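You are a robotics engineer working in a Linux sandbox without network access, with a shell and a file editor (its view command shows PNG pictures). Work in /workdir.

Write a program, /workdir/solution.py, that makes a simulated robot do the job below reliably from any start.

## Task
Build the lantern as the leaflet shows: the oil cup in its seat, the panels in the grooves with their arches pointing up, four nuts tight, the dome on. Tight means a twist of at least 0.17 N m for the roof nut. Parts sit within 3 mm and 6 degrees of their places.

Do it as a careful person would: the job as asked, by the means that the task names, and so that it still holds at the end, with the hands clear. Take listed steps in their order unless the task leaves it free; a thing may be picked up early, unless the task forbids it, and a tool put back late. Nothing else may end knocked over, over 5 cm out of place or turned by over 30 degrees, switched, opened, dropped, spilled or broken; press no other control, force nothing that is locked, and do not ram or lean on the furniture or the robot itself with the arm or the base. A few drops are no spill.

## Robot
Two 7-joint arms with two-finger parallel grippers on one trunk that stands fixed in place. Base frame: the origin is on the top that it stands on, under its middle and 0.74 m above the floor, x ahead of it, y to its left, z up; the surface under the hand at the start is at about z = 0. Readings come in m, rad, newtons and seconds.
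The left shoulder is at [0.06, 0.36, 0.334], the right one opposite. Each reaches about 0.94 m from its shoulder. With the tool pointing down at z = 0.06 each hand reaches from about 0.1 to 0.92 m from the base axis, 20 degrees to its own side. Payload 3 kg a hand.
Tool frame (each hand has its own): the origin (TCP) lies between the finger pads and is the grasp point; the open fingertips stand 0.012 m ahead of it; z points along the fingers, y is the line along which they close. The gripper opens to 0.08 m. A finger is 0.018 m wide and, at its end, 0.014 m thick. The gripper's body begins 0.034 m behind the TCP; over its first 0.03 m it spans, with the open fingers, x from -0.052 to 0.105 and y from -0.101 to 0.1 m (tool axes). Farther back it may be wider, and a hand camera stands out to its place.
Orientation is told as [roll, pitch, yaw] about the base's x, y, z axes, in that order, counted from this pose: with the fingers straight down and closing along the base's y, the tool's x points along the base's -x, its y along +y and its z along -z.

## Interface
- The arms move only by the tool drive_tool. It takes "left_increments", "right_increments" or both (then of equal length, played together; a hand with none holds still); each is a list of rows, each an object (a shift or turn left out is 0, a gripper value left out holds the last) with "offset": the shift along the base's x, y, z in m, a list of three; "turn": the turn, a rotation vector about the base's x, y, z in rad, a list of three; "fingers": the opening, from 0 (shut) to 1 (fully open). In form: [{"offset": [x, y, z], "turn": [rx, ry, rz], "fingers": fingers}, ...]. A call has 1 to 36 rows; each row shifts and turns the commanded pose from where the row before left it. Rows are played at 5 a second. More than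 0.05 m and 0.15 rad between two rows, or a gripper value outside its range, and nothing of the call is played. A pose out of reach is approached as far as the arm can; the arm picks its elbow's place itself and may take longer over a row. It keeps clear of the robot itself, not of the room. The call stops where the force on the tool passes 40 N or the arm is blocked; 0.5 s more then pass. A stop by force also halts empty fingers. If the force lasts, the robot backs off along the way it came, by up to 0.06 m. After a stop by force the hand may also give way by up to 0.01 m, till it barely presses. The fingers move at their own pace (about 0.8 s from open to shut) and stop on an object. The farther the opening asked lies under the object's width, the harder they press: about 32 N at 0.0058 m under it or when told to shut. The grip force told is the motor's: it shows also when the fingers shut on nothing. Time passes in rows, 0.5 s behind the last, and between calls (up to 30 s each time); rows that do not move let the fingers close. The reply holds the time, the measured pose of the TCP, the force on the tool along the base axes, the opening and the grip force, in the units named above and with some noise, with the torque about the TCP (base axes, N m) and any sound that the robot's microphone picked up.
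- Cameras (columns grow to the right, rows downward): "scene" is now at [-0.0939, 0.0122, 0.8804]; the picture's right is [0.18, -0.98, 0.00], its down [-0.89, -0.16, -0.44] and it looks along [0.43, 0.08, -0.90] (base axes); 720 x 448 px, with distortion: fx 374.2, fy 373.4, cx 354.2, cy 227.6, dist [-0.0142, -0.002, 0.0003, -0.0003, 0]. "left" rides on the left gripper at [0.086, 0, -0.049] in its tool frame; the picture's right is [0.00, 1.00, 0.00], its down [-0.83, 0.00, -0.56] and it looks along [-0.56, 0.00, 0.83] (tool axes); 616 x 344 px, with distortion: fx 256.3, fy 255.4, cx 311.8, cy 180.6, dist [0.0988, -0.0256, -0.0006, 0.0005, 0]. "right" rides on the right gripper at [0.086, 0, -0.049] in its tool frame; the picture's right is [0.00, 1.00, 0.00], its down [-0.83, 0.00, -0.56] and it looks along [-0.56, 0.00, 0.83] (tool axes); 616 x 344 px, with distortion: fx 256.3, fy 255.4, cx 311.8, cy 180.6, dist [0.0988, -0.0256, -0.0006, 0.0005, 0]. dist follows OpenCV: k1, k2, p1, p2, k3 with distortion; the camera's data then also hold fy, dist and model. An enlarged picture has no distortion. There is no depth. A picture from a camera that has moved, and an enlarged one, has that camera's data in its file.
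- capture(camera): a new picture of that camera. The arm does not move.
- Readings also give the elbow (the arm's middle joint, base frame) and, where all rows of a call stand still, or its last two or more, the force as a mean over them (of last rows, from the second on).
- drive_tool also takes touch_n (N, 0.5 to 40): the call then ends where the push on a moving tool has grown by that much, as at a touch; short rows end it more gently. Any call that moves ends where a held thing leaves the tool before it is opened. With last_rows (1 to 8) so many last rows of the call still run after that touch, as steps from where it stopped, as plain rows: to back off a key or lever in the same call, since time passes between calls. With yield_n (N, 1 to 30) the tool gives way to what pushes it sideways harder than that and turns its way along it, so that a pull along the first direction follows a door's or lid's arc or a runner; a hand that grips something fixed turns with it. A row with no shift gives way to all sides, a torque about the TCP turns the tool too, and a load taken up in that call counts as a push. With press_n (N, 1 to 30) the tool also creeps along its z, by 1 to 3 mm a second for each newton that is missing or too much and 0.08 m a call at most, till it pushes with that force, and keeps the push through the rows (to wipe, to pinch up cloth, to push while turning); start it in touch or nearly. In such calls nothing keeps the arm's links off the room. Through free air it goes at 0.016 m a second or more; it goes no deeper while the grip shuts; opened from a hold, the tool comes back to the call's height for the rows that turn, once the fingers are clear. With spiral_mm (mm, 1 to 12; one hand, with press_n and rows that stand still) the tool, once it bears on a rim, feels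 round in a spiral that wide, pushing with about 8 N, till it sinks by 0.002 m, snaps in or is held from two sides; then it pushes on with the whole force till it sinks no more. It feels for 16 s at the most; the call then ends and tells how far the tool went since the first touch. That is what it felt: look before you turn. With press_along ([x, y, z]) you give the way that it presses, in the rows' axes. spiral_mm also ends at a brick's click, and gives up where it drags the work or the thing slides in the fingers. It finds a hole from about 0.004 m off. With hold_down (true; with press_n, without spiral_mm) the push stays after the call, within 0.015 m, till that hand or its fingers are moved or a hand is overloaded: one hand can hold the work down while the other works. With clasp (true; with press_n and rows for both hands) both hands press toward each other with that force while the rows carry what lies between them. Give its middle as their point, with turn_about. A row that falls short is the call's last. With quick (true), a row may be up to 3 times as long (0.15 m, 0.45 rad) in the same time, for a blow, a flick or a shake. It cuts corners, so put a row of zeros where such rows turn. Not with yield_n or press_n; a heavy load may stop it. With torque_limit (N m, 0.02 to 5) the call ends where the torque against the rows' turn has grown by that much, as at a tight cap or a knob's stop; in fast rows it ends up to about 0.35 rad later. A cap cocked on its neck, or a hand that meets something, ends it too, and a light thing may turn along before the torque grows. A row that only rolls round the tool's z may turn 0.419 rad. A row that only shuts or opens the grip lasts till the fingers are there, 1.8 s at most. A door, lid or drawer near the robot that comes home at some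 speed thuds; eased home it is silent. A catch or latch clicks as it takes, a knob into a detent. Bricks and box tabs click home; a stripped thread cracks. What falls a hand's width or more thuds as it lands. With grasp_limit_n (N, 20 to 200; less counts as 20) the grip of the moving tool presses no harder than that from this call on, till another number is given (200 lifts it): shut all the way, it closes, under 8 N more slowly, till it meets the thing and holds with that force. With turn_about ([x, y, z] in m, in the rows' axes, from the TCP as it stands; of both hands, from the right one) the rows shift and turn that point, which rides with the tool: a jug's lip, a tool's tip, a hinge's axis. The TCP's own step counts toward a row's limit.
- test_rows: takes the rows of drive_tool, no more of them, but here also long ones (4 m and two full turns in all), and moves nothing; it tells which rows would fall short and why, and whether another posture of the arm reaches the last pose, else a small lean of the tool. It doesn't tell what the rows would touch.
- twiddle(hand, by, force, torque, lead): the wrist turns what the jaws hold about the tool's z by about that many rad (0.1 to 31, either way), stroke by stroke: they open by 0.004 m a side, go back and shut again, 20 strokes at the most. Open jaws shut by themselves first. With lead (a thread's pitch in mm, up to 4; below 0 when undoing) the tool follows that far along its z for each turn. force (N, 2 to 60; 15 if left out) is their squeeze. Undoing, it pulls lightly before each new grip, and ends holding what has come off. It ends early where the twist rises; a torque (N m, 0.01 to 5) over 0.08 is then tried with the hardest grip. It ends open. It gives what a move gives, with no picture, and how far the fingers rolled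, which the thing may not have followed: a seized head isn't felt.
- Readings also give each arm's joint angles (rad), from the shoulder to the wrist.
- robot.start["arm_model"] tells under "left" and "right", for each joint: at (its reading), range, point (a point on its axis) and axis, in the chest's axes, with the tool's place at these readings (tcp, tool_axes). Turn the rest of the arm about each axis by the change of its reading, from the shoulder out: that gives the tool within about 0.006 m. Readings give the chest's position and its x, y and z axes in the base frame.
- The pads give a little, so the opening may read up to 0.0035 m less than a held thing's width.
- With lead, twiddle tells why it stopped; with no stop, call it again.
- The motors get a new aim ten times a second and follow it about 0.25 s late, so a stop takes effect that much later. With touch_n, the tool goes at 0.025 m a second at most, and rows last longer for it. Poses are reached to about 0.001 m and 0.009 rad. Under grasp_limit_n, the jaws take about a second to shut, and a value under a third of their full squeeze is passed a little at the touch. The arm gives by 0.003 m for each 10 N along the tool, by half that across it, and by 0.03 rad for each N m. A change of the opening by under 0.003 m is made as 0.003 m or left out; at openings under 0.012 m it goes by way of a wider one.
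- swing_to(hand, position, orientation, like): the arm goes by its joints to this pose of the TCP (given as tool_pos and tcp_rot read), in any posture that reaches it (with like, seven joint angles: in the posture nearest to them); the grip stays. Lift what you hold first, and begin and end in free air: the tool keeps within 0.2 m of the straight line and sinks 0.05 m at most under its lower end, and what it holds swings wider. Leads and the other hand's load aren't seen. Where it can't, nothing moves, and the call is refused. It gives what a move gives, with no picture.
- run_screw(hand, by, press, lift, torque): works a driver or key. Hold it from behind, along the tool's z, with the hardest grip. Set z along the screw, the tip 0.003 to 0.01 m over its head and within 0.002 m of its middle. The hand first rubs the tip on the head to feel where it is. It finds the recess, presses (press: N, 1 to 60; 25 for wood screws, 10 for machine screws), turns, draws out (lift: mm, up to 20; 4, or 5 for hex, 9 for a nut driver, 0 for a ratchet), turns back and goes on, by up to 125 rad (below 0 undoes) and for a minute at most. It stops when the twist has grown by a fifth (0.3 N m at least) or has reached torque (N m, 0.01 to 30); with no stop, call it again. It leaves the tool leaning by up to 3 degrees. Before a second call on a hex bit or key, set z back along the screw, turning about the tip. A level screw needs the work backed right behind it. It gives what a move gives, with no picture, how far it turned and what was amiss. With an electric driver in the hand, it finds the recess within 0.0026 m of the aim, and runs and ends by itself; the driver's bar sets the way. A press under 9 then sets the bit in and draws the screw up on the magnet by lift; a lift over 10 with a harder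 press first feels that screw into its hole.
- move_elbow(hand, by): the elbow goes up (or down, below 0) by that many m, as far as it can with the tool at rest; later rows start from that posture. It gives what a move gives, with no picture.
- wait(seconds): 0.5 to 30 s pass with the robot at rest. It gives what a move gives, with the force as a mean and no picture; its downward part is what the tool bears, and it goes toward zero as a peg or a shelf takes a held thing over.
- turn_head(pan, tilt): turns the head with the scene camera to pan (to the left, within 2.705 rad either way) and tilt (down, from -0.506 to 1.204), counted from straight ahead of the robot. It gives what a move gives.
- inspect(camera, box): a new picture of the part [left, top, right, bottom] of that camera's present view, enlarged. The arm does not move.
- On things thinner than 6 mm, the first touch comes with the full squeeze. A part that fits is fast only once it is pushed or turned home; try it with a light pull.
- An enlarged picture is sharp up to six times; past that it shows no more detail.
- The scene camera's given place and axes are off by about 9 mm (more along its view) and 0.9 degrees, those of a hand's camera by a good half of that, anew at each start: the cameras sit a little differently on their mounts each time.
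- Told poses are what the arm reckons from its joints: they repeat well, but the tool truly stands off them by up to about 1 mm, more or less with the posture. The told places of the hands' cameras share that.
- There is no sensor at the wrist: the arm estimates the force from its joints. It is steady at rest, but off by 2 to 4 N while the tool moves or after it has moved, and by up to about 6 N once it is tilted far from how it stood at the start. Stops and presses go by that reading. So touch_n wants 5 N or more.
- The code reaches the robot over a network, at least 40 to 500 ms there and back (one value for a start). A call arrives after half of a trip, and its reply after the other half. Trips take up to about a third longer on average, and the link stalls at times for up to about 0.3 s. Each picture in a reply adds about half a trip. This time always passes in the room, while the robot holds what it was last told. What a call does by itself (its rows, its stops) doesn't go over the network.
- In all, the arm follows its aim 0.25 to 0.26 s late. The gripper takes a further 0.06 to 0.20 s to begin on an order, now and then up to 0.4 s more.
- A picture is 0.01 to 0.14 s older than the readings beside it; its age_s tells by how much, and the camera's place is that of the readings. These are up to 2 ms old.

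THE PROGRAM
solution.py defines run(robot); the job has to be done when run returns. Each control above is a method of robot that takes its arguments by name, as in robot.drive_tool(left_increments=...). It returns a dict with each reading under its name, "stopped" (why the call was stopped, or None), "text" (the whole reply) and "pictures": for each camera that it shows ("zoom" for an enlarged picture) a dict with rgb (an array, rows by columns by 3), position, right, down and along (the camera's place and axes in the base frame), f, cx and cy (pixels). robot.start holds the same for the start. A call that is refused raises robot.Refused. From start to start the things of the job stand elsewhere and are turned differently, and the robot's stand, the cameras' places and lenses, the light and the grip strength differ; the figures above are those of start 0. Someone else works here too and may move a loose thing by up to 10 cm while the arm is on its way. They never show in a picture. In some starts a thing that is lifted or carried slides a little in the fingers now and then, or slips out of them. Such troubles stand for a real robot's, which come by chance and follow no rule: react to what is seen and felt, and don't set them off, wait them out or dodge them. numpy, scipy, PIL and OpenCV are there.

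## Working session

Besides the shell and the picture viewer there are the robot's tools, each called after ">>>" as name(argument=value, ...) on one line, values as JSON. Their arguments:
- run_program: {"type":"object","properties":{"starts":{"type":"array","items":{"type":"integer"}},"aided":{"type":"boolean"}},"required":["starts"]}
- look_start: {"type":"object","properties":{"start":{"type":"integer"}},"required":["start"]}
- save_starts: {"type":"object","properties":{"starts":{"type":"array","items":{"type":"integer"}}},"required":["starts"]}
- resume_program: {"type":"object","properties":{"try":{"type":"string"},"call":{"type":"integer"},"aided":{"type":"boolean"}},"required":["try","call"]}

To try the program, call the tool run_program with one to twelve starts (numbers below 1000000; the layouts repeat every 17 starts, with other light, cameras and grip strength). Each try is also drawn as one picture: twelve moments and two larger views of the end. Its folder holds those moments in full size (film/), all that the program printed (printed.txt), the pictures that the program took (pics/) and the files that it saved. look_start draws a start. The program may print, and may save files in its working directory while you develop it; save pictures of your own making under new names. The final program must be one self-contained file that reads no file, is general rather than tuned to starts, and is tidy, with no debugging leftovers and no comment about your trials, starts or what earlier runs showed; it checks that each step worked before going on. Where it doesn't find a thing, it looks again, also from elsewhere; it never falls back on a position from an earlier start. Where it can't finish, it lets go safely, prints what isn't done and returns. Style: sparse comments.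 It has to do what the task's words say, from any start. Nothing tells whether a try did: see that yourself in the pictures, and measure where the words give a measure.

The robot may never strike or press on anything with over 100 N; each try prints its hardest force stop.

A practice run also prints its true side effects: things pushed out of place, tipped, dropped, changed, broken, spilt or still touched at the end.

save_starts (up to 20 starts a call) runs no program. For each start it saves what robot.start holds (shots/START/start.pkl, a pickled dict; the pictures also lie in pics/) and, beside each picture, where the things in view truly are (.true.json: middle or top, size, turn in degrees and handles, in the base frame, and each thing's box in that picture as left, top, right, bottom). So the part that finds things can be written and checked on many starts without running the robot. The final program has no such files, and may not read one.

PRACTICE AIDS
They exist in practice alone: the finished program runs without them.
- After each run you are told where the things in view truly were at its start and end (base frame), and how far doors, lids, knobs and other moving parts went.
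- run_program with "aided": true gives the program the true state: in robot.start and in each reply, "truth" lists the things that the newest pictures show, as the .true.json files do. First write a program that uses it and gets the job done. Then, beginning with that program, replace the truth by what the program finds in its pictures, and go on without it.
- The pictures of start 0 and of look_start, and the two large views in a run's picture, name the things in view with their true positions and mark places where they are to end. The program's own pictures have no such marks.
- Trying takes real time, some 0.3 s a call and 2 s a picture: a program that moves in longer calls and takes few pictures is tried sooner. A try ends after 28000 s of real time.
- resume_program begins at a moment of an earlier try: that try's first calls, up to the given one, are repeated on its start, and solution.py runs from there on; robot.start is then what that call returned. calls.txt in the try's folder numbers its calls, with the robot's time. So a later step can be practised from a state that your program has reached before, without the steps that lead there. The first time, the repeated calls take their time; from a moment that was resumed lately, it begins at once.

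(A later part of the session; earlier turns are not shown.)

```bash
cd /workdir; cat src/d_arm.py src/e_cell.py
```

```text
# ---------------------------------------------------------------- arms

REST = np.array([0, -0.75, 0, 2., 0, np.pi - 1.25, 0])


def hand_balls(opening):
    """Balls (x, y, z, radius) that fill the hand in the tool frame; the fingers come first."""
    half = opening / MM / 2
    balls = [(x, side * (half + out), z, r) for side in (-1, 1)
             for x, out, z, r in ((-2, 7, 4.5, 7.5), (2, 7, 4.5, 7.5), (0, 9, -8, 9), (0, 16, -24, 11))]
    balls += [(0, y, -53, 19) for y in range(-84, 85, 21)] + [(0, y, -76, 31) for y in range(-72, 73, 36)]
    balls += [(93, 0, -63, 14), (70, 0, -74, 20), (42, 0, -76, 22), (-37, 0, -61, 18)]
    return MM * np.array(balls)


def filling(thing):
    """Balls (x, y, z, radius) that fill a part in its own frame."""
    balls = []
    for x, y, _, low, high in thing.shape.bulk:
        half = np.array([x, y, (high - low) / 2])
        radius = np.clip(half.min(), 0.008, 0.015)
        spans = [np.linspace(-1, 1, 1 + int(np.ceil(h / 0.012))) * h for h in np.maximum(half - radius, 0)]
        balls += [(*at + [0, 0, (low + high) / 2], radius) for at in np.stack(np.meshgrid(*spans), -1).reshape(-1, 3)]
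    return np.array(balls)


def placed(poses, balls):
    return balls[:, :3] @ np.swapaxes(poses[..., :3, :3], -1, -2) + poses[..., None, :3, 3]


class Chain:
    """Kinematics of an arm, for many postures at once."""

    def __init__(self, model, chest):
        self.zero = np.array(model['at'])
        self.low, self.high = np.transpose(model['range'])
        self.points, self.axes = np.add(model['point'], chest), unit(np.array(model['axis']))
        self.tip = frame(np.add(model['tcp'], chest), model['tool_axes'])
        self.cross = np.cross(np.eye(3), self.axes[:, None])
        self.mirror = np.sign(self.axes[0, 2]) ** np.arange(1, 8)
        (_, shoulder, _, elbow, wrist, _, flange), a = self.points, self.axes * self.mirror[:, None]
        balls = [(0, shoulder + s * a[1], 0.062) for s in (-0.07, 0, 0.07)]
        balls += [(2, shoulder + s * a[2], 0.062) for s in (0.1, 0.18, 0.25)]
        balls += [(3, elbow + s * a[3], 0.06) for s in (-0.055, 0, 0.055)]
        balls += [(4, wrist - s * a[4] + t * a[5], r) for s, t, r in
                  ((0.3, 0, 0.062), (0.23, 0, 0.06), (0.15, 0.06, 0.045), (0.08, 0.075, 0.045), (0, 0.075, 0.055))]
        balls += [(5, wrist, 0.056)] + [(5, flange - s * a[6], 0.052) for s in (0.135, 0.09, 0.04)]
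        self.link = np.array([ball[0] for ball in balls])
        self.centres = np.array([[*ball[1], 1] for ball in balls])
        self.radii = np.array([ball[2] for ball in balls])

    def links(self, joints):
        angle = (joints - self.zero)[..., None, None]
        turn = np.eye(3) + np.sin(angle) * self.cross + (1 - np.cos(angle)) * (self.cross @ self.cross)
        links = np.tile(SAME, turn.shape[:-2] + (1, 1))
        links[..., :3, :3] = turn
        links[..., :3, 3] = self.points - (turn @ self.points[..., None])[..., 0]
        for k in range(1, 7):
            links[..., k, :, :] = links[..., k - 1, :, :] @ links[..., k, :, :]
        return links

    def tool(self, joints):
        return self.links(joints)[..., 6, :, :] @ self.tip

    def balls(self, joints):
        return (self.links(joints)[..., self.link, :3, :] @ self.centres[..., None])[..., 0]

    def jacobian(self, joints):
        links = self.links(joints)
        tool = links[:, 6] @ self.tip
        axes = (links[..., :3, :3] @ self.axes[..., None])[..., 0]
        points = (links[..., :3, :3] @ self.points[..., None])[..., 0] + links[..., :3, 3]
        return tool, np.concatenate([np.cross(axes, tool[:, None, :3, 3] - points), 0.3 * axes], 2).swapaxes(1, 2)

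    def solve(self, joints, goals, rounds=8):
        """The postures near the given ones that reach the goals, and whether they do."""
        for _ in range(rounds):
            tool, rates = self.jacobian(joints)
            way, turn = gap(tool, goals)
            error = np.c_[way, 0.3 * turn]
            across = rates.swapaxes(1, 2)
            step = (across @ np.linalg.solve(rates @ across + 2e-4 * np.eye(6), error[..., None]))[..., 0]
            step /= np.maximum(1, np.abs(step).max(1, keepdims=True) / 0.5)
            joints = np.clip(joints + step, self.low + 0.05, self.high - 0.05)
        return joints, norm(error, axis=1) < 5e-4

    def guesses(self, goals):
        """A rough posture for each goal, with the elbow swung at random."""
        joints = np.tile([0, 0.1, 0, 2.1, 0, 0.95, 0], (len(goals), 1))
        way = goals[:, :3, 3] - self.points[1]
        swing = RANDOM.normal(0, 0.8, len(goals))
        joints[:, 0], joints[:, 2] = np.arctan2(way[:, 1], way[:, 0]) + swing, -swing
        joints[:, [1, 4]] += RANDOM.normal(0, 0.4, (len(goals), 2))
        joints *= self.mirror
        tools = self.tool(joints)
        joints[:, 6] = self.mirror[6] * np.sum(gap(tools, goals)[1] * tools[:, :3, 2], 1)
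        middle = (self.low[6] + self.high[6]) / 2 + RANDOM.normal(0, 0.4, len(goals))
        joints[:, 6] = (joints[:, 6] - middle + np.pi) % (2 * np.pi) + middle - np.pi
        return np.clip(joints, self.low + 0.1, self.high - 0.1)


class Arm:
    """One arm with its hand and camera."""

    def __init__(self, name, cell):
        self.name, self.cell, self.load = name, cell, []
        self.chain = Chain(cell.readings['arm_model'][name], cell.readings['chest position'])
        self.mount, self.wood, self.barred = SAME, np.zeros(2), []
        self.pinch, self.width, self.patience = None, 0., 0
        self.lens = cell.readings['pictures'][name]
        self.eye = inv(self.pose) @ View(self.lens).pose

    def reading(self, key):
        return np.array(self.cell.readings[f'{self.name}_{key}'])

    @property
    def pose(self):
        pose = shift(*self.reading('tool_pos'))
        pose[:3, :3] = Rotation.from_euler('xyz', self.reading('tcp_rot')).as_matrix()
        return pose @ FINGERS_DOWN

    @property
    def joints(self):
        return self.reading('joint angles')

    @property
    def opening(self):
        return float(self.reading('opening'))

    def look(self, points=None, margin=0.01):
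        """A picture enlarged round the points, or of the whole view."""
        size = np.array(self.lens['rgb'].shape[1::-1])
        low, high = np.zeros(2), size
        if points is not None:
            local = apply(inv(self.pose @ self.eye @ self.mount), points)
            depth = np.maximum(local[:, 2:], 0.02)
            flat = np.vstack([local[:, :2] - margin, local[:, :2] + margin]) / np.vstack([depth, depth])
            pixels = flat * self.lens['f'] + [self.lens['cx'], self.lens['cy']]
            low, high = np.clip([pixels.min(0), pixels.max(0)], 0, size)
            half = size / 2 * np.clip(np.max((high - low) / size), 1 / 6, 1)
            middle = np.clip((low + high) / 2, half, size - half)
            low, high = middle - half, middle + half
        box = [int(round(edge)) for edge in (*low, *high)]
        view = View(self.cell.call('inspect', camera=self.name, box=box)['pictures']['zoom'], self.mount)
        view.wood = self.wood
        view.fingers = [Thing('finger', self.pose @ side @ shift(y=self.opening / 2)) for side in turns(2)]
        return view

    def calibrate(self):
        """Finds how the camera sits on its mount from its view of the open fingers."""
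        self.grip(0.08)
        edges = apply(self.pose, np.vstack([PAD_EDGES, PAD_EDGES * [1, -1, 1]]))
        for _ in range(3):
            view = self.look(edges.reshape(-1, 3), 0.016 if self.mount is SAME else 0.005)
            told = view.pose @ inv(self.mount)
            for spread in np.outer([1, 1 / 2, 1 / 3], [0.01, 0.01, 0.018, 0.03, 0.03, 0.03]):
                move, support = view.align(*view.dots(edges, 500), frame(self.pose[:3, 3], told[:3, :3].T), spread)
                view.pose = inv(move) @ view.pose
            if support > 0.85:
                self.mount = inv(told) @ view.pose
                return
        raise Trouble(f'the {self.name} camera does not show the fingers clearly')

    def drive(self, rows, **options):
        reply = self.cell.call('drive_tool', **{self.name + '_increments': rows}, **options)
        return reply['stopped']

    def grip(self, opening):
        self.drive([{'fingers': min(1., opening / 0.08)}])

    def go(self, goal, step=0.04, opening=None, touch=None):
        """Moves the tool straight to a pose. With touch, tells whether it met something first."""
        way, turn = gap(self.pose, goal)
        count = int(np.clip(np.ceil(max(norm(way) / step, norm(turn) / 0.13)), 1, 36))
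        rows = [{'offset': (way / count).tolist(), 'turn': (turn / count).tolist()} for _ in range(count)]
        if opening is not None:
            rows[0]['fingers'] = min(1., opening / 0.08)
        stopped = self.drive(rows, **({'touch_n': touch} if touch else {}))
        if stopped and touch and 'force' in stopped:
            return True
        way, turn = gap(self.pose, goal)
        if stopped or norm(way) > 0.005 or norm(turn) > 0.04:
            self.barred.append(goal)
            raise Trouble(stopped or f'the {self.name} hand fell short of its goal')
        return False

    def rise(self, height, **options):
        return self.go(shift(z=height) @ self.pose, **options)

    def swing(self, joints):
        """Goes to a posture by the joints; if that is refused, the tool is driven along the first part of the way."""
        pose = self.chain.tool(joints)
        angles = Rotation.from_matrix((pose @ FINGERS_DOWN)[:3, :3]).as_euler('xyz')
        for between in np.linspace(self.joints, joints, 4)[1:]:
            try:
                stopped = self.cell.call('swing_to', hand=self.name, position=pose[:3, 3].tolist(),
                                         orientation=angles.tolist(), like=joints.tolist())['stopped']
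            except Trouble:
                self.go(self.chain.tool(between))
                continue
            if stopped or np.abs(self.joints - joints).max() > 0.2:
                raise Trouble(stopped or f'the {self.name} arm came to another posture than planned')
            return

    def room(self, joints, boxes, their_joints):
        """Clearance of each of the arm's balls from the room, the other arm and its own upper end."""
        chain, other = self.chain, self.cell.other(self).chain
        balls = chain.balls(joints)
        room = np.minimum(distance(balls, boxes), balls[..., 2]) - chain.radii
        room[..., :3] = np.inf
        hand = hand_balls(0.08)
        theirs = np.vstack([other.balls(their_joints), placed(other.tool(their_joints), hand)])
        apart = norm(balls[..., None, :] - theirs, axis=-1) - np.r_[other.radii, hand[:, 3]]
        room = np.minimum(room, apart.min(-1) - chain.radii - 0.02)
        ends = np.concatenate([balls[..., -7:, :], placed(chain.tool(joints), hand)], -2)
        own = (norm(ends[..., None, :] - balls[..., None, :6, :], axis=-1) - 0.062).min(-1)
        own = np.minimum(own, distance(ends, self.cell.columns))
        return np.concatenate([room, own - np.r_[chain.radii[-7:], hand[:, 3]]], -1)

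    def rate(self, paths, opening, spare=()):
        """Cost of each path of tool poses (inf if it can't be done), and the posture at its last pose."""
        boxes, hand, chain = self.cell.boxes(spare), hand_balls(opening), self.chain
        spots = placed(paths, hand)
        room = np.minimum(distance(spots, boxes), spots[..., 2]) - hand[:, 3]
        room = np.minimum(room, distance(spots, self.cell.columns) - hand[:, 3] - 0.008)
        room[..., :8] += 0.004 * (spots[..., :8, 2] < 0.03) * (room[..., :8] > 0.002)
        room = room.min((1, 2))
        costs, postures = np.full(len(paths), np.inf), np.zeros((len(paths), 7))
        free = np.flatnonzero(room > 0.002)
        if not len(free):
            return costs, postures
        tries = int(np.clip(500 // len(free), 8, 60))
        index = np.repeat(free, tries)
        joints = chain.solve(chain.guesses(paths[index, 0]), paths[index, 0], 14)[0]
        worst = np.zeros(len(index))
        for k in range(paths.shape[1]):
            joints, reached = chain.solve(joints, paths[index, k], 6)
            limit = np.minimum(joints - chain.low, chain.high - joints).min(1)
            clear = self.room(joints, boxes, REST).min(1)
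            supple = np.linalg.svd(chain.jacobian(joints)[1], compute_uv=False)[:, -1]
            cost = (3 * np.maximum(0.35 - limit, 0) + 15 * np.maximum(0.06 - clear, 0)
                    + 20 * np.maximum(0.09 - supple, 0) + 0.05 * np.sum(joints[:, [2, 4]] ** 2, 1))
            worst = np.maximum(worst, np.where(reached & (limit > 0.09) & (clear > 0.01), cost, np.inf))
        worst += 0.03 * np.abs(joints - self.joints)[:, :6].max(1)
        best = np.arange(len(free)) * tries + worst.reshape(-1, tries).argmin(1)
        costs[free], postures[free] = worst[best] + 40 * np.maximum(0.015 - room[free], 0), joints[best]
        for pose in self.barred:
            apart = np.abs(paths - pose)
            costs += 1.5 * np.any((apart[..., 3].max(-1) < 0.04) & (apart[..., :3].max((-1, -2)) < 0.25), 1)
        return costs, postures

    def passable(self, stops):
        """Whether hand, load and arm stay clear, and the tool upright, between these postures."""
        joints = np.vstack([np.linspace(a, b, 2 + int(np.abs(b - a).max() / 0.04)) for a, b in zip(stops, stops[1:])])
        tools, boxes = self.chain.tool(joints), self.cell.boxes()
        balls = np.vstack([hand_balls(self.opening)] + [np.c_[placed(thing.place, filling(thing)), filling(thing)[:, 3]]
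                                                        for thing in self.load])
        spots = placed(tools, balls)
        room = np.minimum(distance(spots, boxes + self.cell.columns), spots[..., 2]) - balls[:, 3]
        room = np.c_[room, self.room(joints, boxes, self.cell.other(self).joints)]
        lean = np.arccos(np.clip(-tools[:, 2, 2], -1, 1))
        return (np.all(room > np.minimum(np.minimum(room[0], room[-1]) - 0.004, 0.022))
                and lean.max() < max(lean[0], lean[-1]) + (0.3 if self.load else 0.8))

    def travel(self, goal):
        """Swings to a posture by a clear route."""
        start = self.joints
        if np.abs(goal - start).max() < 0.02:
            return
        ends = np.array([start, goal])
        routes = [[]]
        for height in (0.05, 0.13):
            over = self.chain.solve(ends, shift(z=height) @ self.chain.tool(ends))[0]
            routes += [[over[0]], [over[1]], list(over)]
        for count in range(80):
            between = over.mean(0) + RANDOM.normal(0, 0.005 * count, 7)
            between[:6] += RANDOM.uniform(0, 1) * (REST - between)[:6]
            between = np.clip(between, self.chain.low + 0.15, self.chain.high - 0.15)
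            routes.append([over[0], between, over[1]] if count % 2 else [between])
        for route in routes:
            stops = [start, *route, goal]
            if self.passable(stops):
                for a, b in zip(stops, stops[1:]):
                    legs = int(np.ceil(np.max(np.abs(b - a) / [1, 1, 1, 1.2, 1.2, 1.2, 3])))
                    for joints in np.linspace(a, b, legs + 1)[1:]:
                        self.swing(joints)
                return
        raise Trouble(f'no clear way for the {self.name} arm')

    def park(self, roll=None):
        self.travel(np.r_[REST[:6], np.clip(self.joints[6], -2.5, 1) if roll is None else roll])


# ---------------------------------------------------------------- the room

ROLLS = -np.pi / 2, 0, -np.pi, np.pi / 2, -2.4, -0.8


class Cell:
    """The robot, the room round it and the parts on the table."""

    def __init__(self, robot):
        self.robot, self.readings = robot, dict(robot.start)
        self.arms = [Arm(name, self) for name in ('left', 'right')]
        self.columns = [(shift(*arm.chain.points[1, :2]), (0.096, 0.096, 0.096, 0, 0.22)) for arm in self.arms]
        self.fixtures, self.leaflet = [], []
        self.grid = np.stack(np.meshgrid(np.arange(0, 1.1, 0.005), np.arange(-1.2, 1.2, 0.005), 0), -1)[:, :, 0]
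        self.bare = np.zeros(self.grid.shape[:2], bool)
        self.things, self.missing = [], []

    def call(self, name, **arguments):
        try:
            reply = getattr(self.robot, name)(**arguments)
        except self.robot.Refused as refusal:
            raise Trouble(f'{name} was refused: {refusal}')
        self.readings.update(reply)
        return reply

    def other(self, arm):
        return self.arms[arm is self.arms[0]]

    def standing(self):
        """All parts whose place is known and that are not in a hand."""
        return [member for thing in self.things if thing.holder is None and thing not in self.missing
                for member in thing.family()]

    def known(self):
        return self.standing() + [thing for arm in self.arms for thing in arm.load]

    def boxes(self, spare=()):
        return self.fixtures + [(thing.pose, box) for thing in self.standing() if thing not in spare
                                for box in thing.shape.bulk]

    def survey(self, things):
        """Raises both arms, calibrates their cameras, maps the room and finds the things."""
        self.things, self.missing = list(things), list(things)
        lift = [{'offset': [-0.01, 0, 0.04]}] * 3
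        self.call('drive_tool', left_increments=lift, right_increments=lift)
        for arm in self.arms:
            arm.swing(REST)
        for arm in self.arms:
            arm.calibrate()
        for roll in (0, -np.pi / 2):
            for arm in self.arms:
                arm.park(roll)
                view = arm.look()
                pixels = view.project(self.grid)
                seen = view.shows(pixels) & (norm(self.grid - view.pose[:3, 3], axis=2) < 1.25)
                columns, rows = pixels[seen].round().astype(int).T
                if not roll:
                    x, y, _ = self.grid[seen].T
                    arm.wood = view.wood = np.median(view.tints()[rows, columns][(x < 0.45) & (abs(y) < 0.45)], 0)
                self.bare[seen] |= grow(grow(np.logical_or(*view.masks()), -2), 2)[rows, columns]
                self.scan(arm, view)
        self.map_room()

    def map_room(self):
        """Puts walls at the table's far and left edges, and the leaflet where the table is covered."""
        _, labels, stats, _ = cv2.connectedComponentsWithStats(grow(self.bare, -4).astype(np.uint8))
        table = grow(labels == 1 + np.argmax(stats[1:, 4]), 4)
        xs, ys = self.grid[0, :, 0], self.grid[:, 0, 1]
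        self.far, (self.right, self.left) = xs[table.sum(0) > 40].max(), ys[table.sum(1) > 40][[0, -1]]
        self.fixtures = [(shift(self.far + 0.995), (1, 3, 0, -1, 3)), (shift(y=self.left + 1), (3, 1, 0, -1, 3)),
                         (shift(-0.01), (0.06, 0.05, 0.05, 0, 0.9)), (SAME, (0.07, 0.07, 0.07, 0, 0.03))]
        x, y = self.grid[..., 0], self.grid[..., 1]
        covered = ~table & (x > 0.3) & (x < self.far - 0.02) & (y > self.right + 0.02) & (y < self.left - 0.03)
        count, labels, stats, _ = cv2.connectedComponentsWithStats(grow(covered, -5).astype(np.uint8))
        if count > 1:
            covered &= grow(labels == 1 + np.argmax(stats[1:, 4]), 10)
            rows = np.flatnonzero(covered.sum(1) > 3)
            front = np.c_[xs[covered[rows].argmax(1)], ys[rows]]
            near = front[front[:, 1] > front[-1, 1] - 0.3].astype(np.float32)
            dx, dy, x0, y0 = cv2.fitLine(near, cv2.DIST_L1, 0, 1e-3, 1e-3).ravel()
            corner = shift(x0 + (front[-1, 1] - y0) * dx / dy, front[-1, 1]) @ spin(z=-np.arctan(dx / dy))
            self.leaflet = [Thing('leaflet', corner)]
            self.fixtures += [(corner @ shift(0.097, -0.22), (0.102 - 0.024 * k, 0.228, 0, 0, 0.068 * (k + 1)))
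                              for k in range(4)]

    def scan(self, arm, view):
        """Looks closely at each blob of the view that no known part explains."""
        for bounds, middle, area in list(view.blobs(self.known())):
            spot = view.ground(middle, 0.015)
            if not self.missing or not view.shows(bounds, 1).all() or spot[0] < 0 or norm(spot - view.pose[:3, 3]) > 1.1:
                continue
            corners = np.stack(np.meshgrid(*bounds.T), -1).reshape(-1, 2)
            close = arm.look(view.ground(corners, 0.015), 0.025)
            aim = close.project(spot)
            for _ in range(3):
                blobs = [blob for blob in close.blobs(self.known()) if close.shows(blob[0], 1).all()]
                found = blobs and self.missing and close.identify(
                    min(blobs, key=lambda blob: norm(blob[1] - aim))[1], self.missing, self.known())
                if not found:
                    break
                thing, pose = found
                thing.move(pose)
                self.missing.remove(thing)

    def overviews(self, rolls):
        for roll in rolls:
            for arm in self.arms:
                self.other(arm).park()
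                arm.park(roll)
                yield arm, arm.look()

    def find(self):
        """Looks from above, all round, for the things that are missing."""
        for arm, view in self.overviews(ROLLS):
            self.scan(arm, view)
            if not self.missing:
                return

    def clues(self, thing):
        """Places to look for a part at: unexplained blobs, where it was last, where it may be hidden."""
        last = cloud([thing]).mean(0)
        for rolls in (ROLLS[:2], ROLLS[2:]):
            spots = [view.ground(middle, 0.01) for _, view in self.overviews(rolls)
                     for _, middle, _ in view.blobs(self.known() + self.leaflet)]
            spots = [spot for spot in spots if 0 < spot[0] < self.far and self.right < spot[1] < self.left]
            yield from sorted(spots, key=lambda spot: norm(spot - last))[:3]
            yield last
        yield from (other.pose[:3, 3] for other in self.things if other.load or other.kind in RACKED)

    def look_round(self, spot):
        """Three views of a place from different sides."""
        spot = np.r_[spot[:2], 0.02 + height(spot, self.boxes()).clip(0, 0.1) / 2]
        poses = np.array([shift(*spot) @ yaw @ spin(y=tilt) @ FINGERS_DOWN @ shift(0.56 * far - 0.086, 0, 0.049 - 0.83 * far)
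                          for far, tilt in ((0.3, 0), (0.37, 0), (0.33, -0.4)) for yaw in turns(12)])
        sides, tours = unit(poses[:, :2, 0]), []
        for arm in self.arms:
            costs, postures = arm.rate(poses[:, None], 0.08)
            costs, tour = np.minimum(costs + 0.3 * (np.arange(36) // 12), 20), []
            for _ in range(3):
                tour.append((costs.min(), postures[costs.argmin()]))
                costs = costs + 4 * np.maximum(sides @ sides[costs.argmin()], 0) ** 2
            tours.append((sum(cost for cost, _ in tour), arm, [posture for cost, posture in tour if cost < 20]))
        _, arm, postures = min(tours, key=lambda tour: tour[0])
        self.other(arm).park()
        views = []
        for posture in sorted(postures, key=lambda posture: posture[6]):
            arm.travel(posture)
            views.append(arm.look(spot[None], 0.09))
        return views
```

```bash
cd /workdir; cat src/f_job.py
```

```text
# ---------------------------------------------------------------- handling

STEEPEST = 58 * DEG
FROM_ABOVE = 0, -12, 12, -24, 24, -36, 36, 48
FROM_BESIDE = [sign * lean for lean in (44, 62, 78, 93, 108, 124, 138) for sign in (1, -1)]
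EDGEWAYS = [spin(z=90 * DEG), spin(z=-90 * DEG)]
Plan = namedtuple('Plan', 'cost seat arm pinch grasp posture', defaults=[np.inf, 0] + [None] * 4)


def tilt_of(tools):
    return np.arccos(np.clip(-tools[..., 2, 2], -1, 1))


class Pinch:
    """A way to take a part, in mm and degrees.

    The pads close at a height over its foot, with the tool leaning from its axis and drawn back; the hand
    lifts it by hover, and has to let go when it is still short of its seat.
    """

    def __init__(self, height, width, opening, hover, leans, spins=turns(24), back=0, short=0, thin=False):
        self.width, self.opening, self.hover, self.back, self.short = MM * np.array([width, opening, hover, back, short])
        self.clearance, self.bite = (0.3 * MM, -0.5 * MM) if thin else (2.5 * MM, 4 * MM)
        self.poses = np.array([yaw @ shift(z=height * MM) @ spin(y=lean * DEG) @ FINGERS_DOWN @ shift(z=-self.back)
                               for lean in leans for yaw in spins])
        self.tips = MM * np.array([(x, side * y, 12) for x in (-9, 9) for side in (-1, 1)
                                   for y in (width / 2, opening / 2 + 12)])

    def grasps(self, pose, boxes):
        """Tool poses in the part's frame, raised till the fingertips clear what is under them, and their costs."""
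        tools = pose @ self.poses
        tips = placed(tools, self.tips)
        lift = np.maximum(height(tips, boxes) + self.clearance - tips[..., 2], 0).max(1)
        depth = np.abs(tools[:, 2, :3]) @ [0.009, 0, 0.012 - self.back]
        tools[:, 2, 3] += lift
        fair = (tilt_of(tools) < STEEPEST) & (lift < depth - self.bite)
        return inv(pose) @ tools[fair], (1.2 * tilt_of(tools) + 5 * np.abs(tools[:, 2, 1]))[fair]

    def descents(self, goals, sweep=0.):
        """Key poses of the way down to each goal, from the goal up."""
        twists = [goals @ spin(z=angle) for angle in (-sweep, sweep) if sweep]
        return np.stack(twists + [shift(z=self.hover * part) @ goals for part in (0, 0.25, 0.6, 1)], 1)


# The pinches that a part can be mounted with, and further ones to move it with.
MOUNTING = {'cup': [Pinch(25, 39.5, 60, 80, FROM_ABOVE), Pinch(19, 38, 56, 80, FROM_BESIDE)],
            'post': [Pinch(91, 14, 28, 135, FROM_ABOVE, turns(4)), Pinch(91, 14, 28, 90, (44, -44, 54, -54), turns(4))],
            'panel': [Pinch(83, 2, 20, 135, (0, -12, 12), turns(2)),
                      Pinch(72, 74, 80, 90, (44, -44, 54, -54), EDGEWAYS, short=51, thin=True)],
            'roof': [Pinch(19.5, 54, 74, 80, (0, -12, 12))],
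            'nut': [Pinch(16.5, 25, 40, 70, [0])],
            'dome': [Pinch(66, 15, 36, 70, FROM_ABOVE), Pinch(23, 57, 76, 80, FROM_BESIDE)]}
MOVING = {**MOUNTING,
          'post': [Pinch(at, 14, 26, 70, FROM_BESIDE[2:-2], turns(4)) for at in (57, 25, 91)],
          'panel': [Pinch(at, 74, 80, 70, (48, -48, 62, -62, 118, -118, 132, -132), EDGEWAYS, thin=True)
                    for at in (45, 18, 74)],
          'nut': [Pinch(16.5, 25, 40, 70, FROM_ABOVE), Pinch(14.5, 25, 38, 70, FROM_BESIDE, back=6)]}
ANYHOW = Pinch(0, 0, 48, 60, FROM_ABOVE)
RING = Pinch(25.5, 31, 44, 70, (0, -12, 12), [SAME, spin(z=np.pi)])


def lying(thing):
    """Turns the model of a part about its axis till it lies as its rest pose does."""
    pose, up = thing.pose, LYING[thing.kind][2, :3]
    spins = [spin(z=heading(pose[2]) - heading(up))] if thing.kind in ROUND else SPINS[thing.kind]
    return max((pose @ turn for turn in spins), key=lambda pose: pose[2, :3] @ up)


def levelled(thing, rest):
    """The rest pose under a thing that is nearly in it."""
    spot = thing.pose @ inv(rest)
    return shift(*spot[:2, 3]) @ spin(z=heading(spot[:3, 0])) @ rest


class Handler:
    """Takes parts, carries them and puts them on the table."""

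    def __init__(self, robot):
        self.cell, self.base, self.reserved = Cell(robot), Thing('base'), []

    def hand_of(self, thing):
        return thing.holder if thing.holder in self.cell.arms else None

    def loose(self):
        return [thing for thing in self.cell.standing() if thing.holder is None and thing.kind in MOVING]

    def placings(self, arm, thing, pinch, grasps, seats, sweep=0.):
        """Cost and hovering posture for each grasp at each seat."""
        goals = np.array([shift(z=pinch.short * seat[2, 2]) @ seat @ grasp for grasp in grasps for seat, _ in seats])
        _, first, index = np.unique(goals.reshape(-1, 16).round(4) + 0., axis=0, return_index=True, return_inverse=True)
        goals, index = goals[first], index.ravel()
        outward = goals[:, :2, 3] - self.base.pose[:2, 3]
        facing = np.sum(unit(goals[:, :2, 0]) * unit(outward), 1)
        fair = np.abs(facing) > 0.97 if sweep else tilt_of(goals) < STEEPEST
        costs, postures = np.full(len(goals), np.inf), np.zeros((len(goals), 7))
        costs[fair], postures[fair] = arm.rate(pinch.descents(goals[fair], sweep), pinch.opening, [thing])
        costs += 1.2 * tilt_of(goals) + 0.2 * (abs(norm(outward, axis=1) - 0.05) < 0.03) * (1 - facing)
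        return (costs[index].reshape(len(grasps), -1) + [cost for _, cost in seats],
                postures[index].reshape(len(grasps), -1, 7))

    def choose(self, thing, pinches, seats, sweep=0.):
        """The cheapest plan to take a thing to one of the seats."""
        best, boxes = Plan(), self.cell.boxes([thing])
        for rank, pinch in enumerate(pinches):
            origin = shift(*cloud([thing]).mean(0)) if pinch is ANYHOW else thing.pose
            grasps, extra = pinch.grasps(origin, boxes)
            grasps, extra = inv(thing.pose) @ origin @ grasps, extra + 0.5 * rank
            fair = tilt_of(np.array([seat for seat, _ in seats])[:, None] @ grasps).min(0) < STEEPEST
            for arm in self.cell.arms:
                chosen = np.flatnonzero(fair & (extra < best.cost))
                costs, postures = arm.rate(pinch.descents(thing.pose @ grasps[chosen]), pinch.opening, [thing])
                costs += extra[chosen] + 0.2 * (np.abs(arm.joints - REST)[:6].max() < 0.1)
                cheap = [k for k in np.argsort(costs) if costs[k] < best.cost][:max(5, 300 // len(seats))]
                if cheap:
                    costs = costs[cheap, None] + self.placings(arm, thing, pinch, grasps[chosen[cheap]], seats, sweep)[0]
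                    if costs.min() < best.cost:
                        k, seat = np.unravel_index(costs.argmin(), costs.shape)
                        best = Plan(costs.min(), seat, arm, pinch, grasps[chosen[cheap[k]]], postures[cheap[k]])
        return best

    def free_spots(self, thing, count, ignored=()):
        """Roomy places on the table that both arms reach, each with a cost."""
        cell = self.cell
        spots = np.stack(np.meshgrid(np.arange(0.22, cell.far - 0.12, 0.02), np.arange(-0.44, 0.45, 0.02), 0), -1)
        spots = spots.reshape(-1, 3)
        boxes = cell.boxes([*thing.family(), *ignored]) + self.reserved
        boxes += [(self.base.pose, LANTERN)] * (thing is not self.base)
        points = apply(LYING[thing.kind] if thing.kind in MARKS else SAME, thing.shape.points)
        room = distance(spots, boxes) - max(norm(points[:, :2], axis=1).max(), 0.018)
        tall = distance(spots + [0, 0, 0.09], [box for box in boxes if box[1][4] > 0.06])
        feet = distance(spots, cell.columns)
        costs = (20 * np.maximum(0.06 - room, 0) + 8 * np.maximum(0.17 - tall, 0) + 8 * np.maximum(0.25 - feet, 0)
                 + norm(spots[:, :2] - [0.38, 0], axis=1) + 0.5 * norm(spots[:, :2] - thing.pose[:2, 3], axis=1))
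        costs[(room < 0.008) | (spots[:, 1] < cell.right + 0.1)] = np.inf
        chosen = []
        while len(chosen) < count and np.isfinite(costs.min()):
            chosen.append((shift(*spots[costs.argmin()]), costs.min()))
            costs[norm(spots - chosen[-1][0][:3, 3], axis=1) < 0.07] = np.inf
        if not chosen:
            raise Trouble('there is no free place on the table')
        return chosen

    def table_seats(self, thing, attitude):
        return [(spot @ yaw @ attitude, cost) for spot, cost in self.free_spots(thing, 4) for yaw in turns(12)]

    def lose(self, thing, why):
        thing.attach(None, thing.pose)
        self.cell.things += [thing] * (thing not in self.cell.things)
        self.cell.missing.append(thing)
        raise Trouble(why)

    def locate(self, arm, view, thing, spread):
        """Measures a thing that stands on the table; if it has gone, it counts as missing."""
        before = thing.pose
        spins = not (upright(thing) and thing.kind in ROUND)
        axes = shift(*cloud([thing]).mean(0))
        support = view.fit(thing, axes, [spread, spread, 0, 0, 0, spins * spread * 12], self.cell.known())
        shown = view.outline(thing.family()) & ~view.outline(view.fingers + arm.load)
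        if support < 0.25 or not shown.any() or view.masks()[1][shown].mean() > (0.45 if thing.kind == 'panel' else 0.3):
            thing.move(before)
            self.lose(thing, f'the {thing.kind} is not where it was')

    def refine(self, view, thing):
        """Measures a part within the play that its holder leaves it."""
        play = {'post': [0.001, 0.001, 0, 0.015, 0.015, 0.1], 'panel': [0.002, 0.001, 0, 0.1, 0.005, 0.02],
                'roof': [0.002, 0.002, 0, 0, 0, 0.02]}.get(thing.kind, [0.002, 0.002, 0, 0, 0, 0])
        return view.fit(thing, thing.pose, play, self.cell.known(), whole=False)

    def find_grooves(self, view, post):
        """Turns a post by quarters till its grooves lie as the notches in its top; tells whether it had to."""
        contrasts = np.full(4, np.nan)
        for k, side in enumerate(turns(4)):
            levels = []
            for across in ((-0.8, 0, 0.8), (-3.5, 3.5)):
                spots = apply(post.pose @ side, MM * np.array([(x, y, 103.2) for x in (4.2, 5.2, 6.2) for y in across]))
                pixels = view.project(spots[~view.hidden(spots, [post])])
                if len(pixels) > 2:
                    levels.append(np.median(map_coordinates(view.image.mean(2), pixels.T[::-1], order=1)))
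            if len(levels) == 2:
                contrasts[k] = abs(levels[0] / levels[1] - 1)
        votes = np.nan_to_num(contrasts / np.nanmax([*contrasts, 0.2]) - 0.5)
        quarter = np.argmax(votes + np.roll(votes, -1) + [0.3, 0, 0, 0])
        post.move(post.pose @ turns(4)[quarter])
        return quarter > 0

    def holds(self, arm):
        return abs(arm.opening - arm.width) < min(0.003, 0.6 * arm.width)

    def check_hold(self, arm, thing):
        if not self.holds(arm):
            raise Trouble(f'the {thing.kind} has slipped in the fingers')

    def measure_held(self, arm, view, thing):
        """Measures how a part lies between the pads; a slide is believed only if it fits clearly better."""
        self.check_hold(arm, thing)
        before, tried = thing.pose, []
        for drop, play, doubt in ((0, 0, 0), (0.004, 0.004, 0.1), (0.012, 0.004, 0.13)):
            if all(support < 0.9 - doubt for support, _ in tried):
                thing.move(shift(z=-drop) @ before)
                spread = ([0.0002, 0.0006, play, 0.008, 0.015 + 10 * play, 0.01] if thing.kind in MARKS else
                          [0.001 + play, 0.0006, play, 0.003, 0.003 + 40 * play, 0])
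                tried.append((view.fit(thing, arm.pose, spread, self.cell.known()) - doubt, thing.pose))
        support, pose = max(tried, key=lambda entry: entry[0])
        thing.move(pose if support > 0.25 else before)
        if support <= 0.25:
            raise Trouble(f'the {thing.kind} cannot be made out in the fingers')

    def over(self, thing, goal):
        """The pose from which the open fingers come straight down round a thing."""
        way = unit([0, 0, 1] - goal[2, 1] * goal[:3, 1])
        return shift(*way * np.clip(cloud([thing])[:, 2].max() - goal[2, 3] + 0.022, 0.015, 0.06)) @ goal

    def approach(self, thing, plan):
        """Brings the open hand over a thing and measures it from close by."""
        arm, root, planned = plan.arm, thing.holder or thing, thing.pose
        self.cell.other(arm).park()
        arm.travel(plan.posture)
        self.locate(arm, arm.look(cloud(root.family()), 0.02), root, 0.014)
        if norm(gap(planned, thing.pose)[0]) > 0.01:
            raise Trouble(f'the {thing.kind} stands off the place that was planned for')
        arm.go(self.over(thing, thing.pose @ plan.grasp), opening=plan.pinch.opening)
        view = arm.look(cloud([thing]))
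        if root is thing:
            self.locate(arm, view, thing, 0.004)
            if thing.kind in MARKS and not upright(thing) and turn_right_way([view], thing, self.cell.known()):
                thing.move(lying(thing))
                raise Trouble(f'the {thing.kind} lies the other way round than was planned for')
        elif self.refine(view, thing) < 0.35:
            self.lose(thing, f'the {thing.kind} is not in its place in the {root.kind}')
        elif thing.kind == 'post' and self.find_grooves(view, thing):
            raise Trouble('the post has its grooves on other sides than was planned for')

    def reach(self, thing, plan):
        arm, goal = plan.arm, thing.pose @ plan.grasp
        arm.go(shift(*0.7 * gap(goal, self.over(thing, goal))[0]) @ goal)
        deeper = 0.003 * (plan.pinch.bite < 0)
        if arm.go(shift(z=-deeper) @ goal, step=0.004, touch=7) and gap(goal, arm.pose)[0][2] > 0.002:
            arm.barred.append(goal)
            raise Trouble(f'the hand met something on its way down to the {thing.kind}')

    def take(self, thing, plan):
        arm, pinch = plan.arm, plan.pinch
        self.reach(thing, plan)
        arm.grip(0)
        if arm.opening < 0.001 or pinch.width and abs(arm.opening - pinch.width) > 0.003:
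            arm.grip(pinch.opening)
            arm.barred.append(arm.pose)
            raise Trouble(f'the fingers did not close well on the {thing.kind}')
        askew = gap(inv(plan.grasp), inv(arm.pose) @ thing.pose)[0]
        thing.attach(arm, shift(askew[0], 0, askew[2]) @ inv(plan.grasp))
        arm.pinch, arm.width, arm.patience = pinch, arm.opening, 0
        arm.drive([{'offset': [0, 0, 0.002]}] * 2)
        arm.rise(0.016, step=0.005)
        arm.rise(pinch.hover - 0.02, step=0.03)
        self.check_hold(arm, thing)

    def carry(self, arm, thing, seats, sweep=0.):
        """Brings the held thing over the best of the seats and tells which that is."""
        costs, postures = self.placings(arm, thing, arm.pinch, [inv(thing.place)], seats, sweep)
        if not np.isfinite(costs.min()):
            raise Trouble(f'the {thing.kind} cannot be brought to its place as it is held')
        arm.travel(postures[0, costs.argmin()])
        return int(costs.argmin())

    def release(self, arm, thing, holder, place):
        arm.grip(arm.pinch.opening)
        thing.attach(holder, place)
        arm.rise(0.03, step=0.01)
        arm.rise(0.04)

    def set_down(self, arm, thing, seats, rest=None):
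        """Puts the held thing on the table. Without a rest pose that it comes to, it has to be looked for."""
        seat = seats[self.carry(arm, thing, seats)][0]
        arm.go(shift(z=0.03) @ seat @ inv(thing.place))
        if rest is not None:
            self.measure_held(arm, arm.look(cloud([thing]), 0.015), thing)
        arm.go(shift(z=-0.004) @ seat @ inv(thing.place), step=0.002, touch=5)
        self.cell.things += [thing] * (thing not in self.cell.things)
        if rest is None:
            self.cell.missing.append(thing)
            self.release(arm, thing, None, thing.pose)
        else:
            self.release(arm, thing, None, levelled(thing, rest))
            self.locate(arm, arm.look(cloud([thing]), 0.02), thing, 0.008)

    def shift_to(self, thing, pinches, seats, rest=None):
        """Moves a thing to one of these places on the table; False if no arm can."""
        plan = self.choose(thing, pinches, seats)
        if plan.arm:
            self.approach(thing, plan)
            self.take(thing, plan)
            self.set_down(plan.arm, thing, seats, rest)
        return bool(plan.arm)

    def stand_up(self, thing):
        """Sets a round part upright in a roomy place; a lying one with the hand tilted first one way, then the other."""
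        leans = (0,) if upright(thing) or thing.kind != 'nut' else (8, 16)
        seats = [(seat, cost + lean / 15) for lean in leans
                 for seat, cost in self.table_seats(thing, shift(z=8.6 * MM * np.sin(lean * DEG)) @ spin(y=lean * DEG))]
        return self.shift_to(thing, MOVING[thing.kind], seats, SAME)

    def lay_down(self, thing):
        """Lays a part in a roomy place, turned so that a tilted hand can take it there."""
        rest, pinch = LYING[thing.kind], (MOVING if thing.kind in ROUND else MOUNTING)[thing.kind][-1]
        grasps = pinch.grasps(rest, [])[0]
        grasps = grasps[(tilt_of(grasps) < STEEPEST) & (np.abs((rest @ grasps)[:, 2, 1]) < 0.01)]
        seats = self.table_seats(thing, rest)
        later = np.min([self.placings(arm, thing, pinch, grasps, seats)[0] for arm in self.cell.arms], (0, 1))
        seats = [(seat, cost) for (seat, _), cost in zip(seats, later) if np.isfinite(cost)]
        return bool(seats) and self.shift_to(thing, MOVING[thing.kind], seats, rest)

    def make_room(self, thing):
        """Moves a loose part to a better place or attitude; False if no hand gets at it."""
        if thing.kind not in MARKS and self.stand_up(thing):
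            return True
        if thing.kind in LYING and not upright(thing) and self.lay_down(thing):
            return True
        return thing.kind == 'nut' and self.shift_to(thing, [ANYHOW], self.table_seats(thing, grounded('nut', thing.pose)))

    def clear_round(self, thing):
        """Moves a loose neighbour away from a thing; False if there is none that a hand gets at."""
        near = [(distance(cloud([thing]), [(other.pose, box) for box in other.shape.bulk]).min(), k, other)
                for k, other in enumerate(self.loose()) if other is not thing]
        return any(self.make_room(other) for apart, _, other in sorted(near)
                   if apart < 0.03 + 1.5 * cloud([other])[:, 2].max())
```

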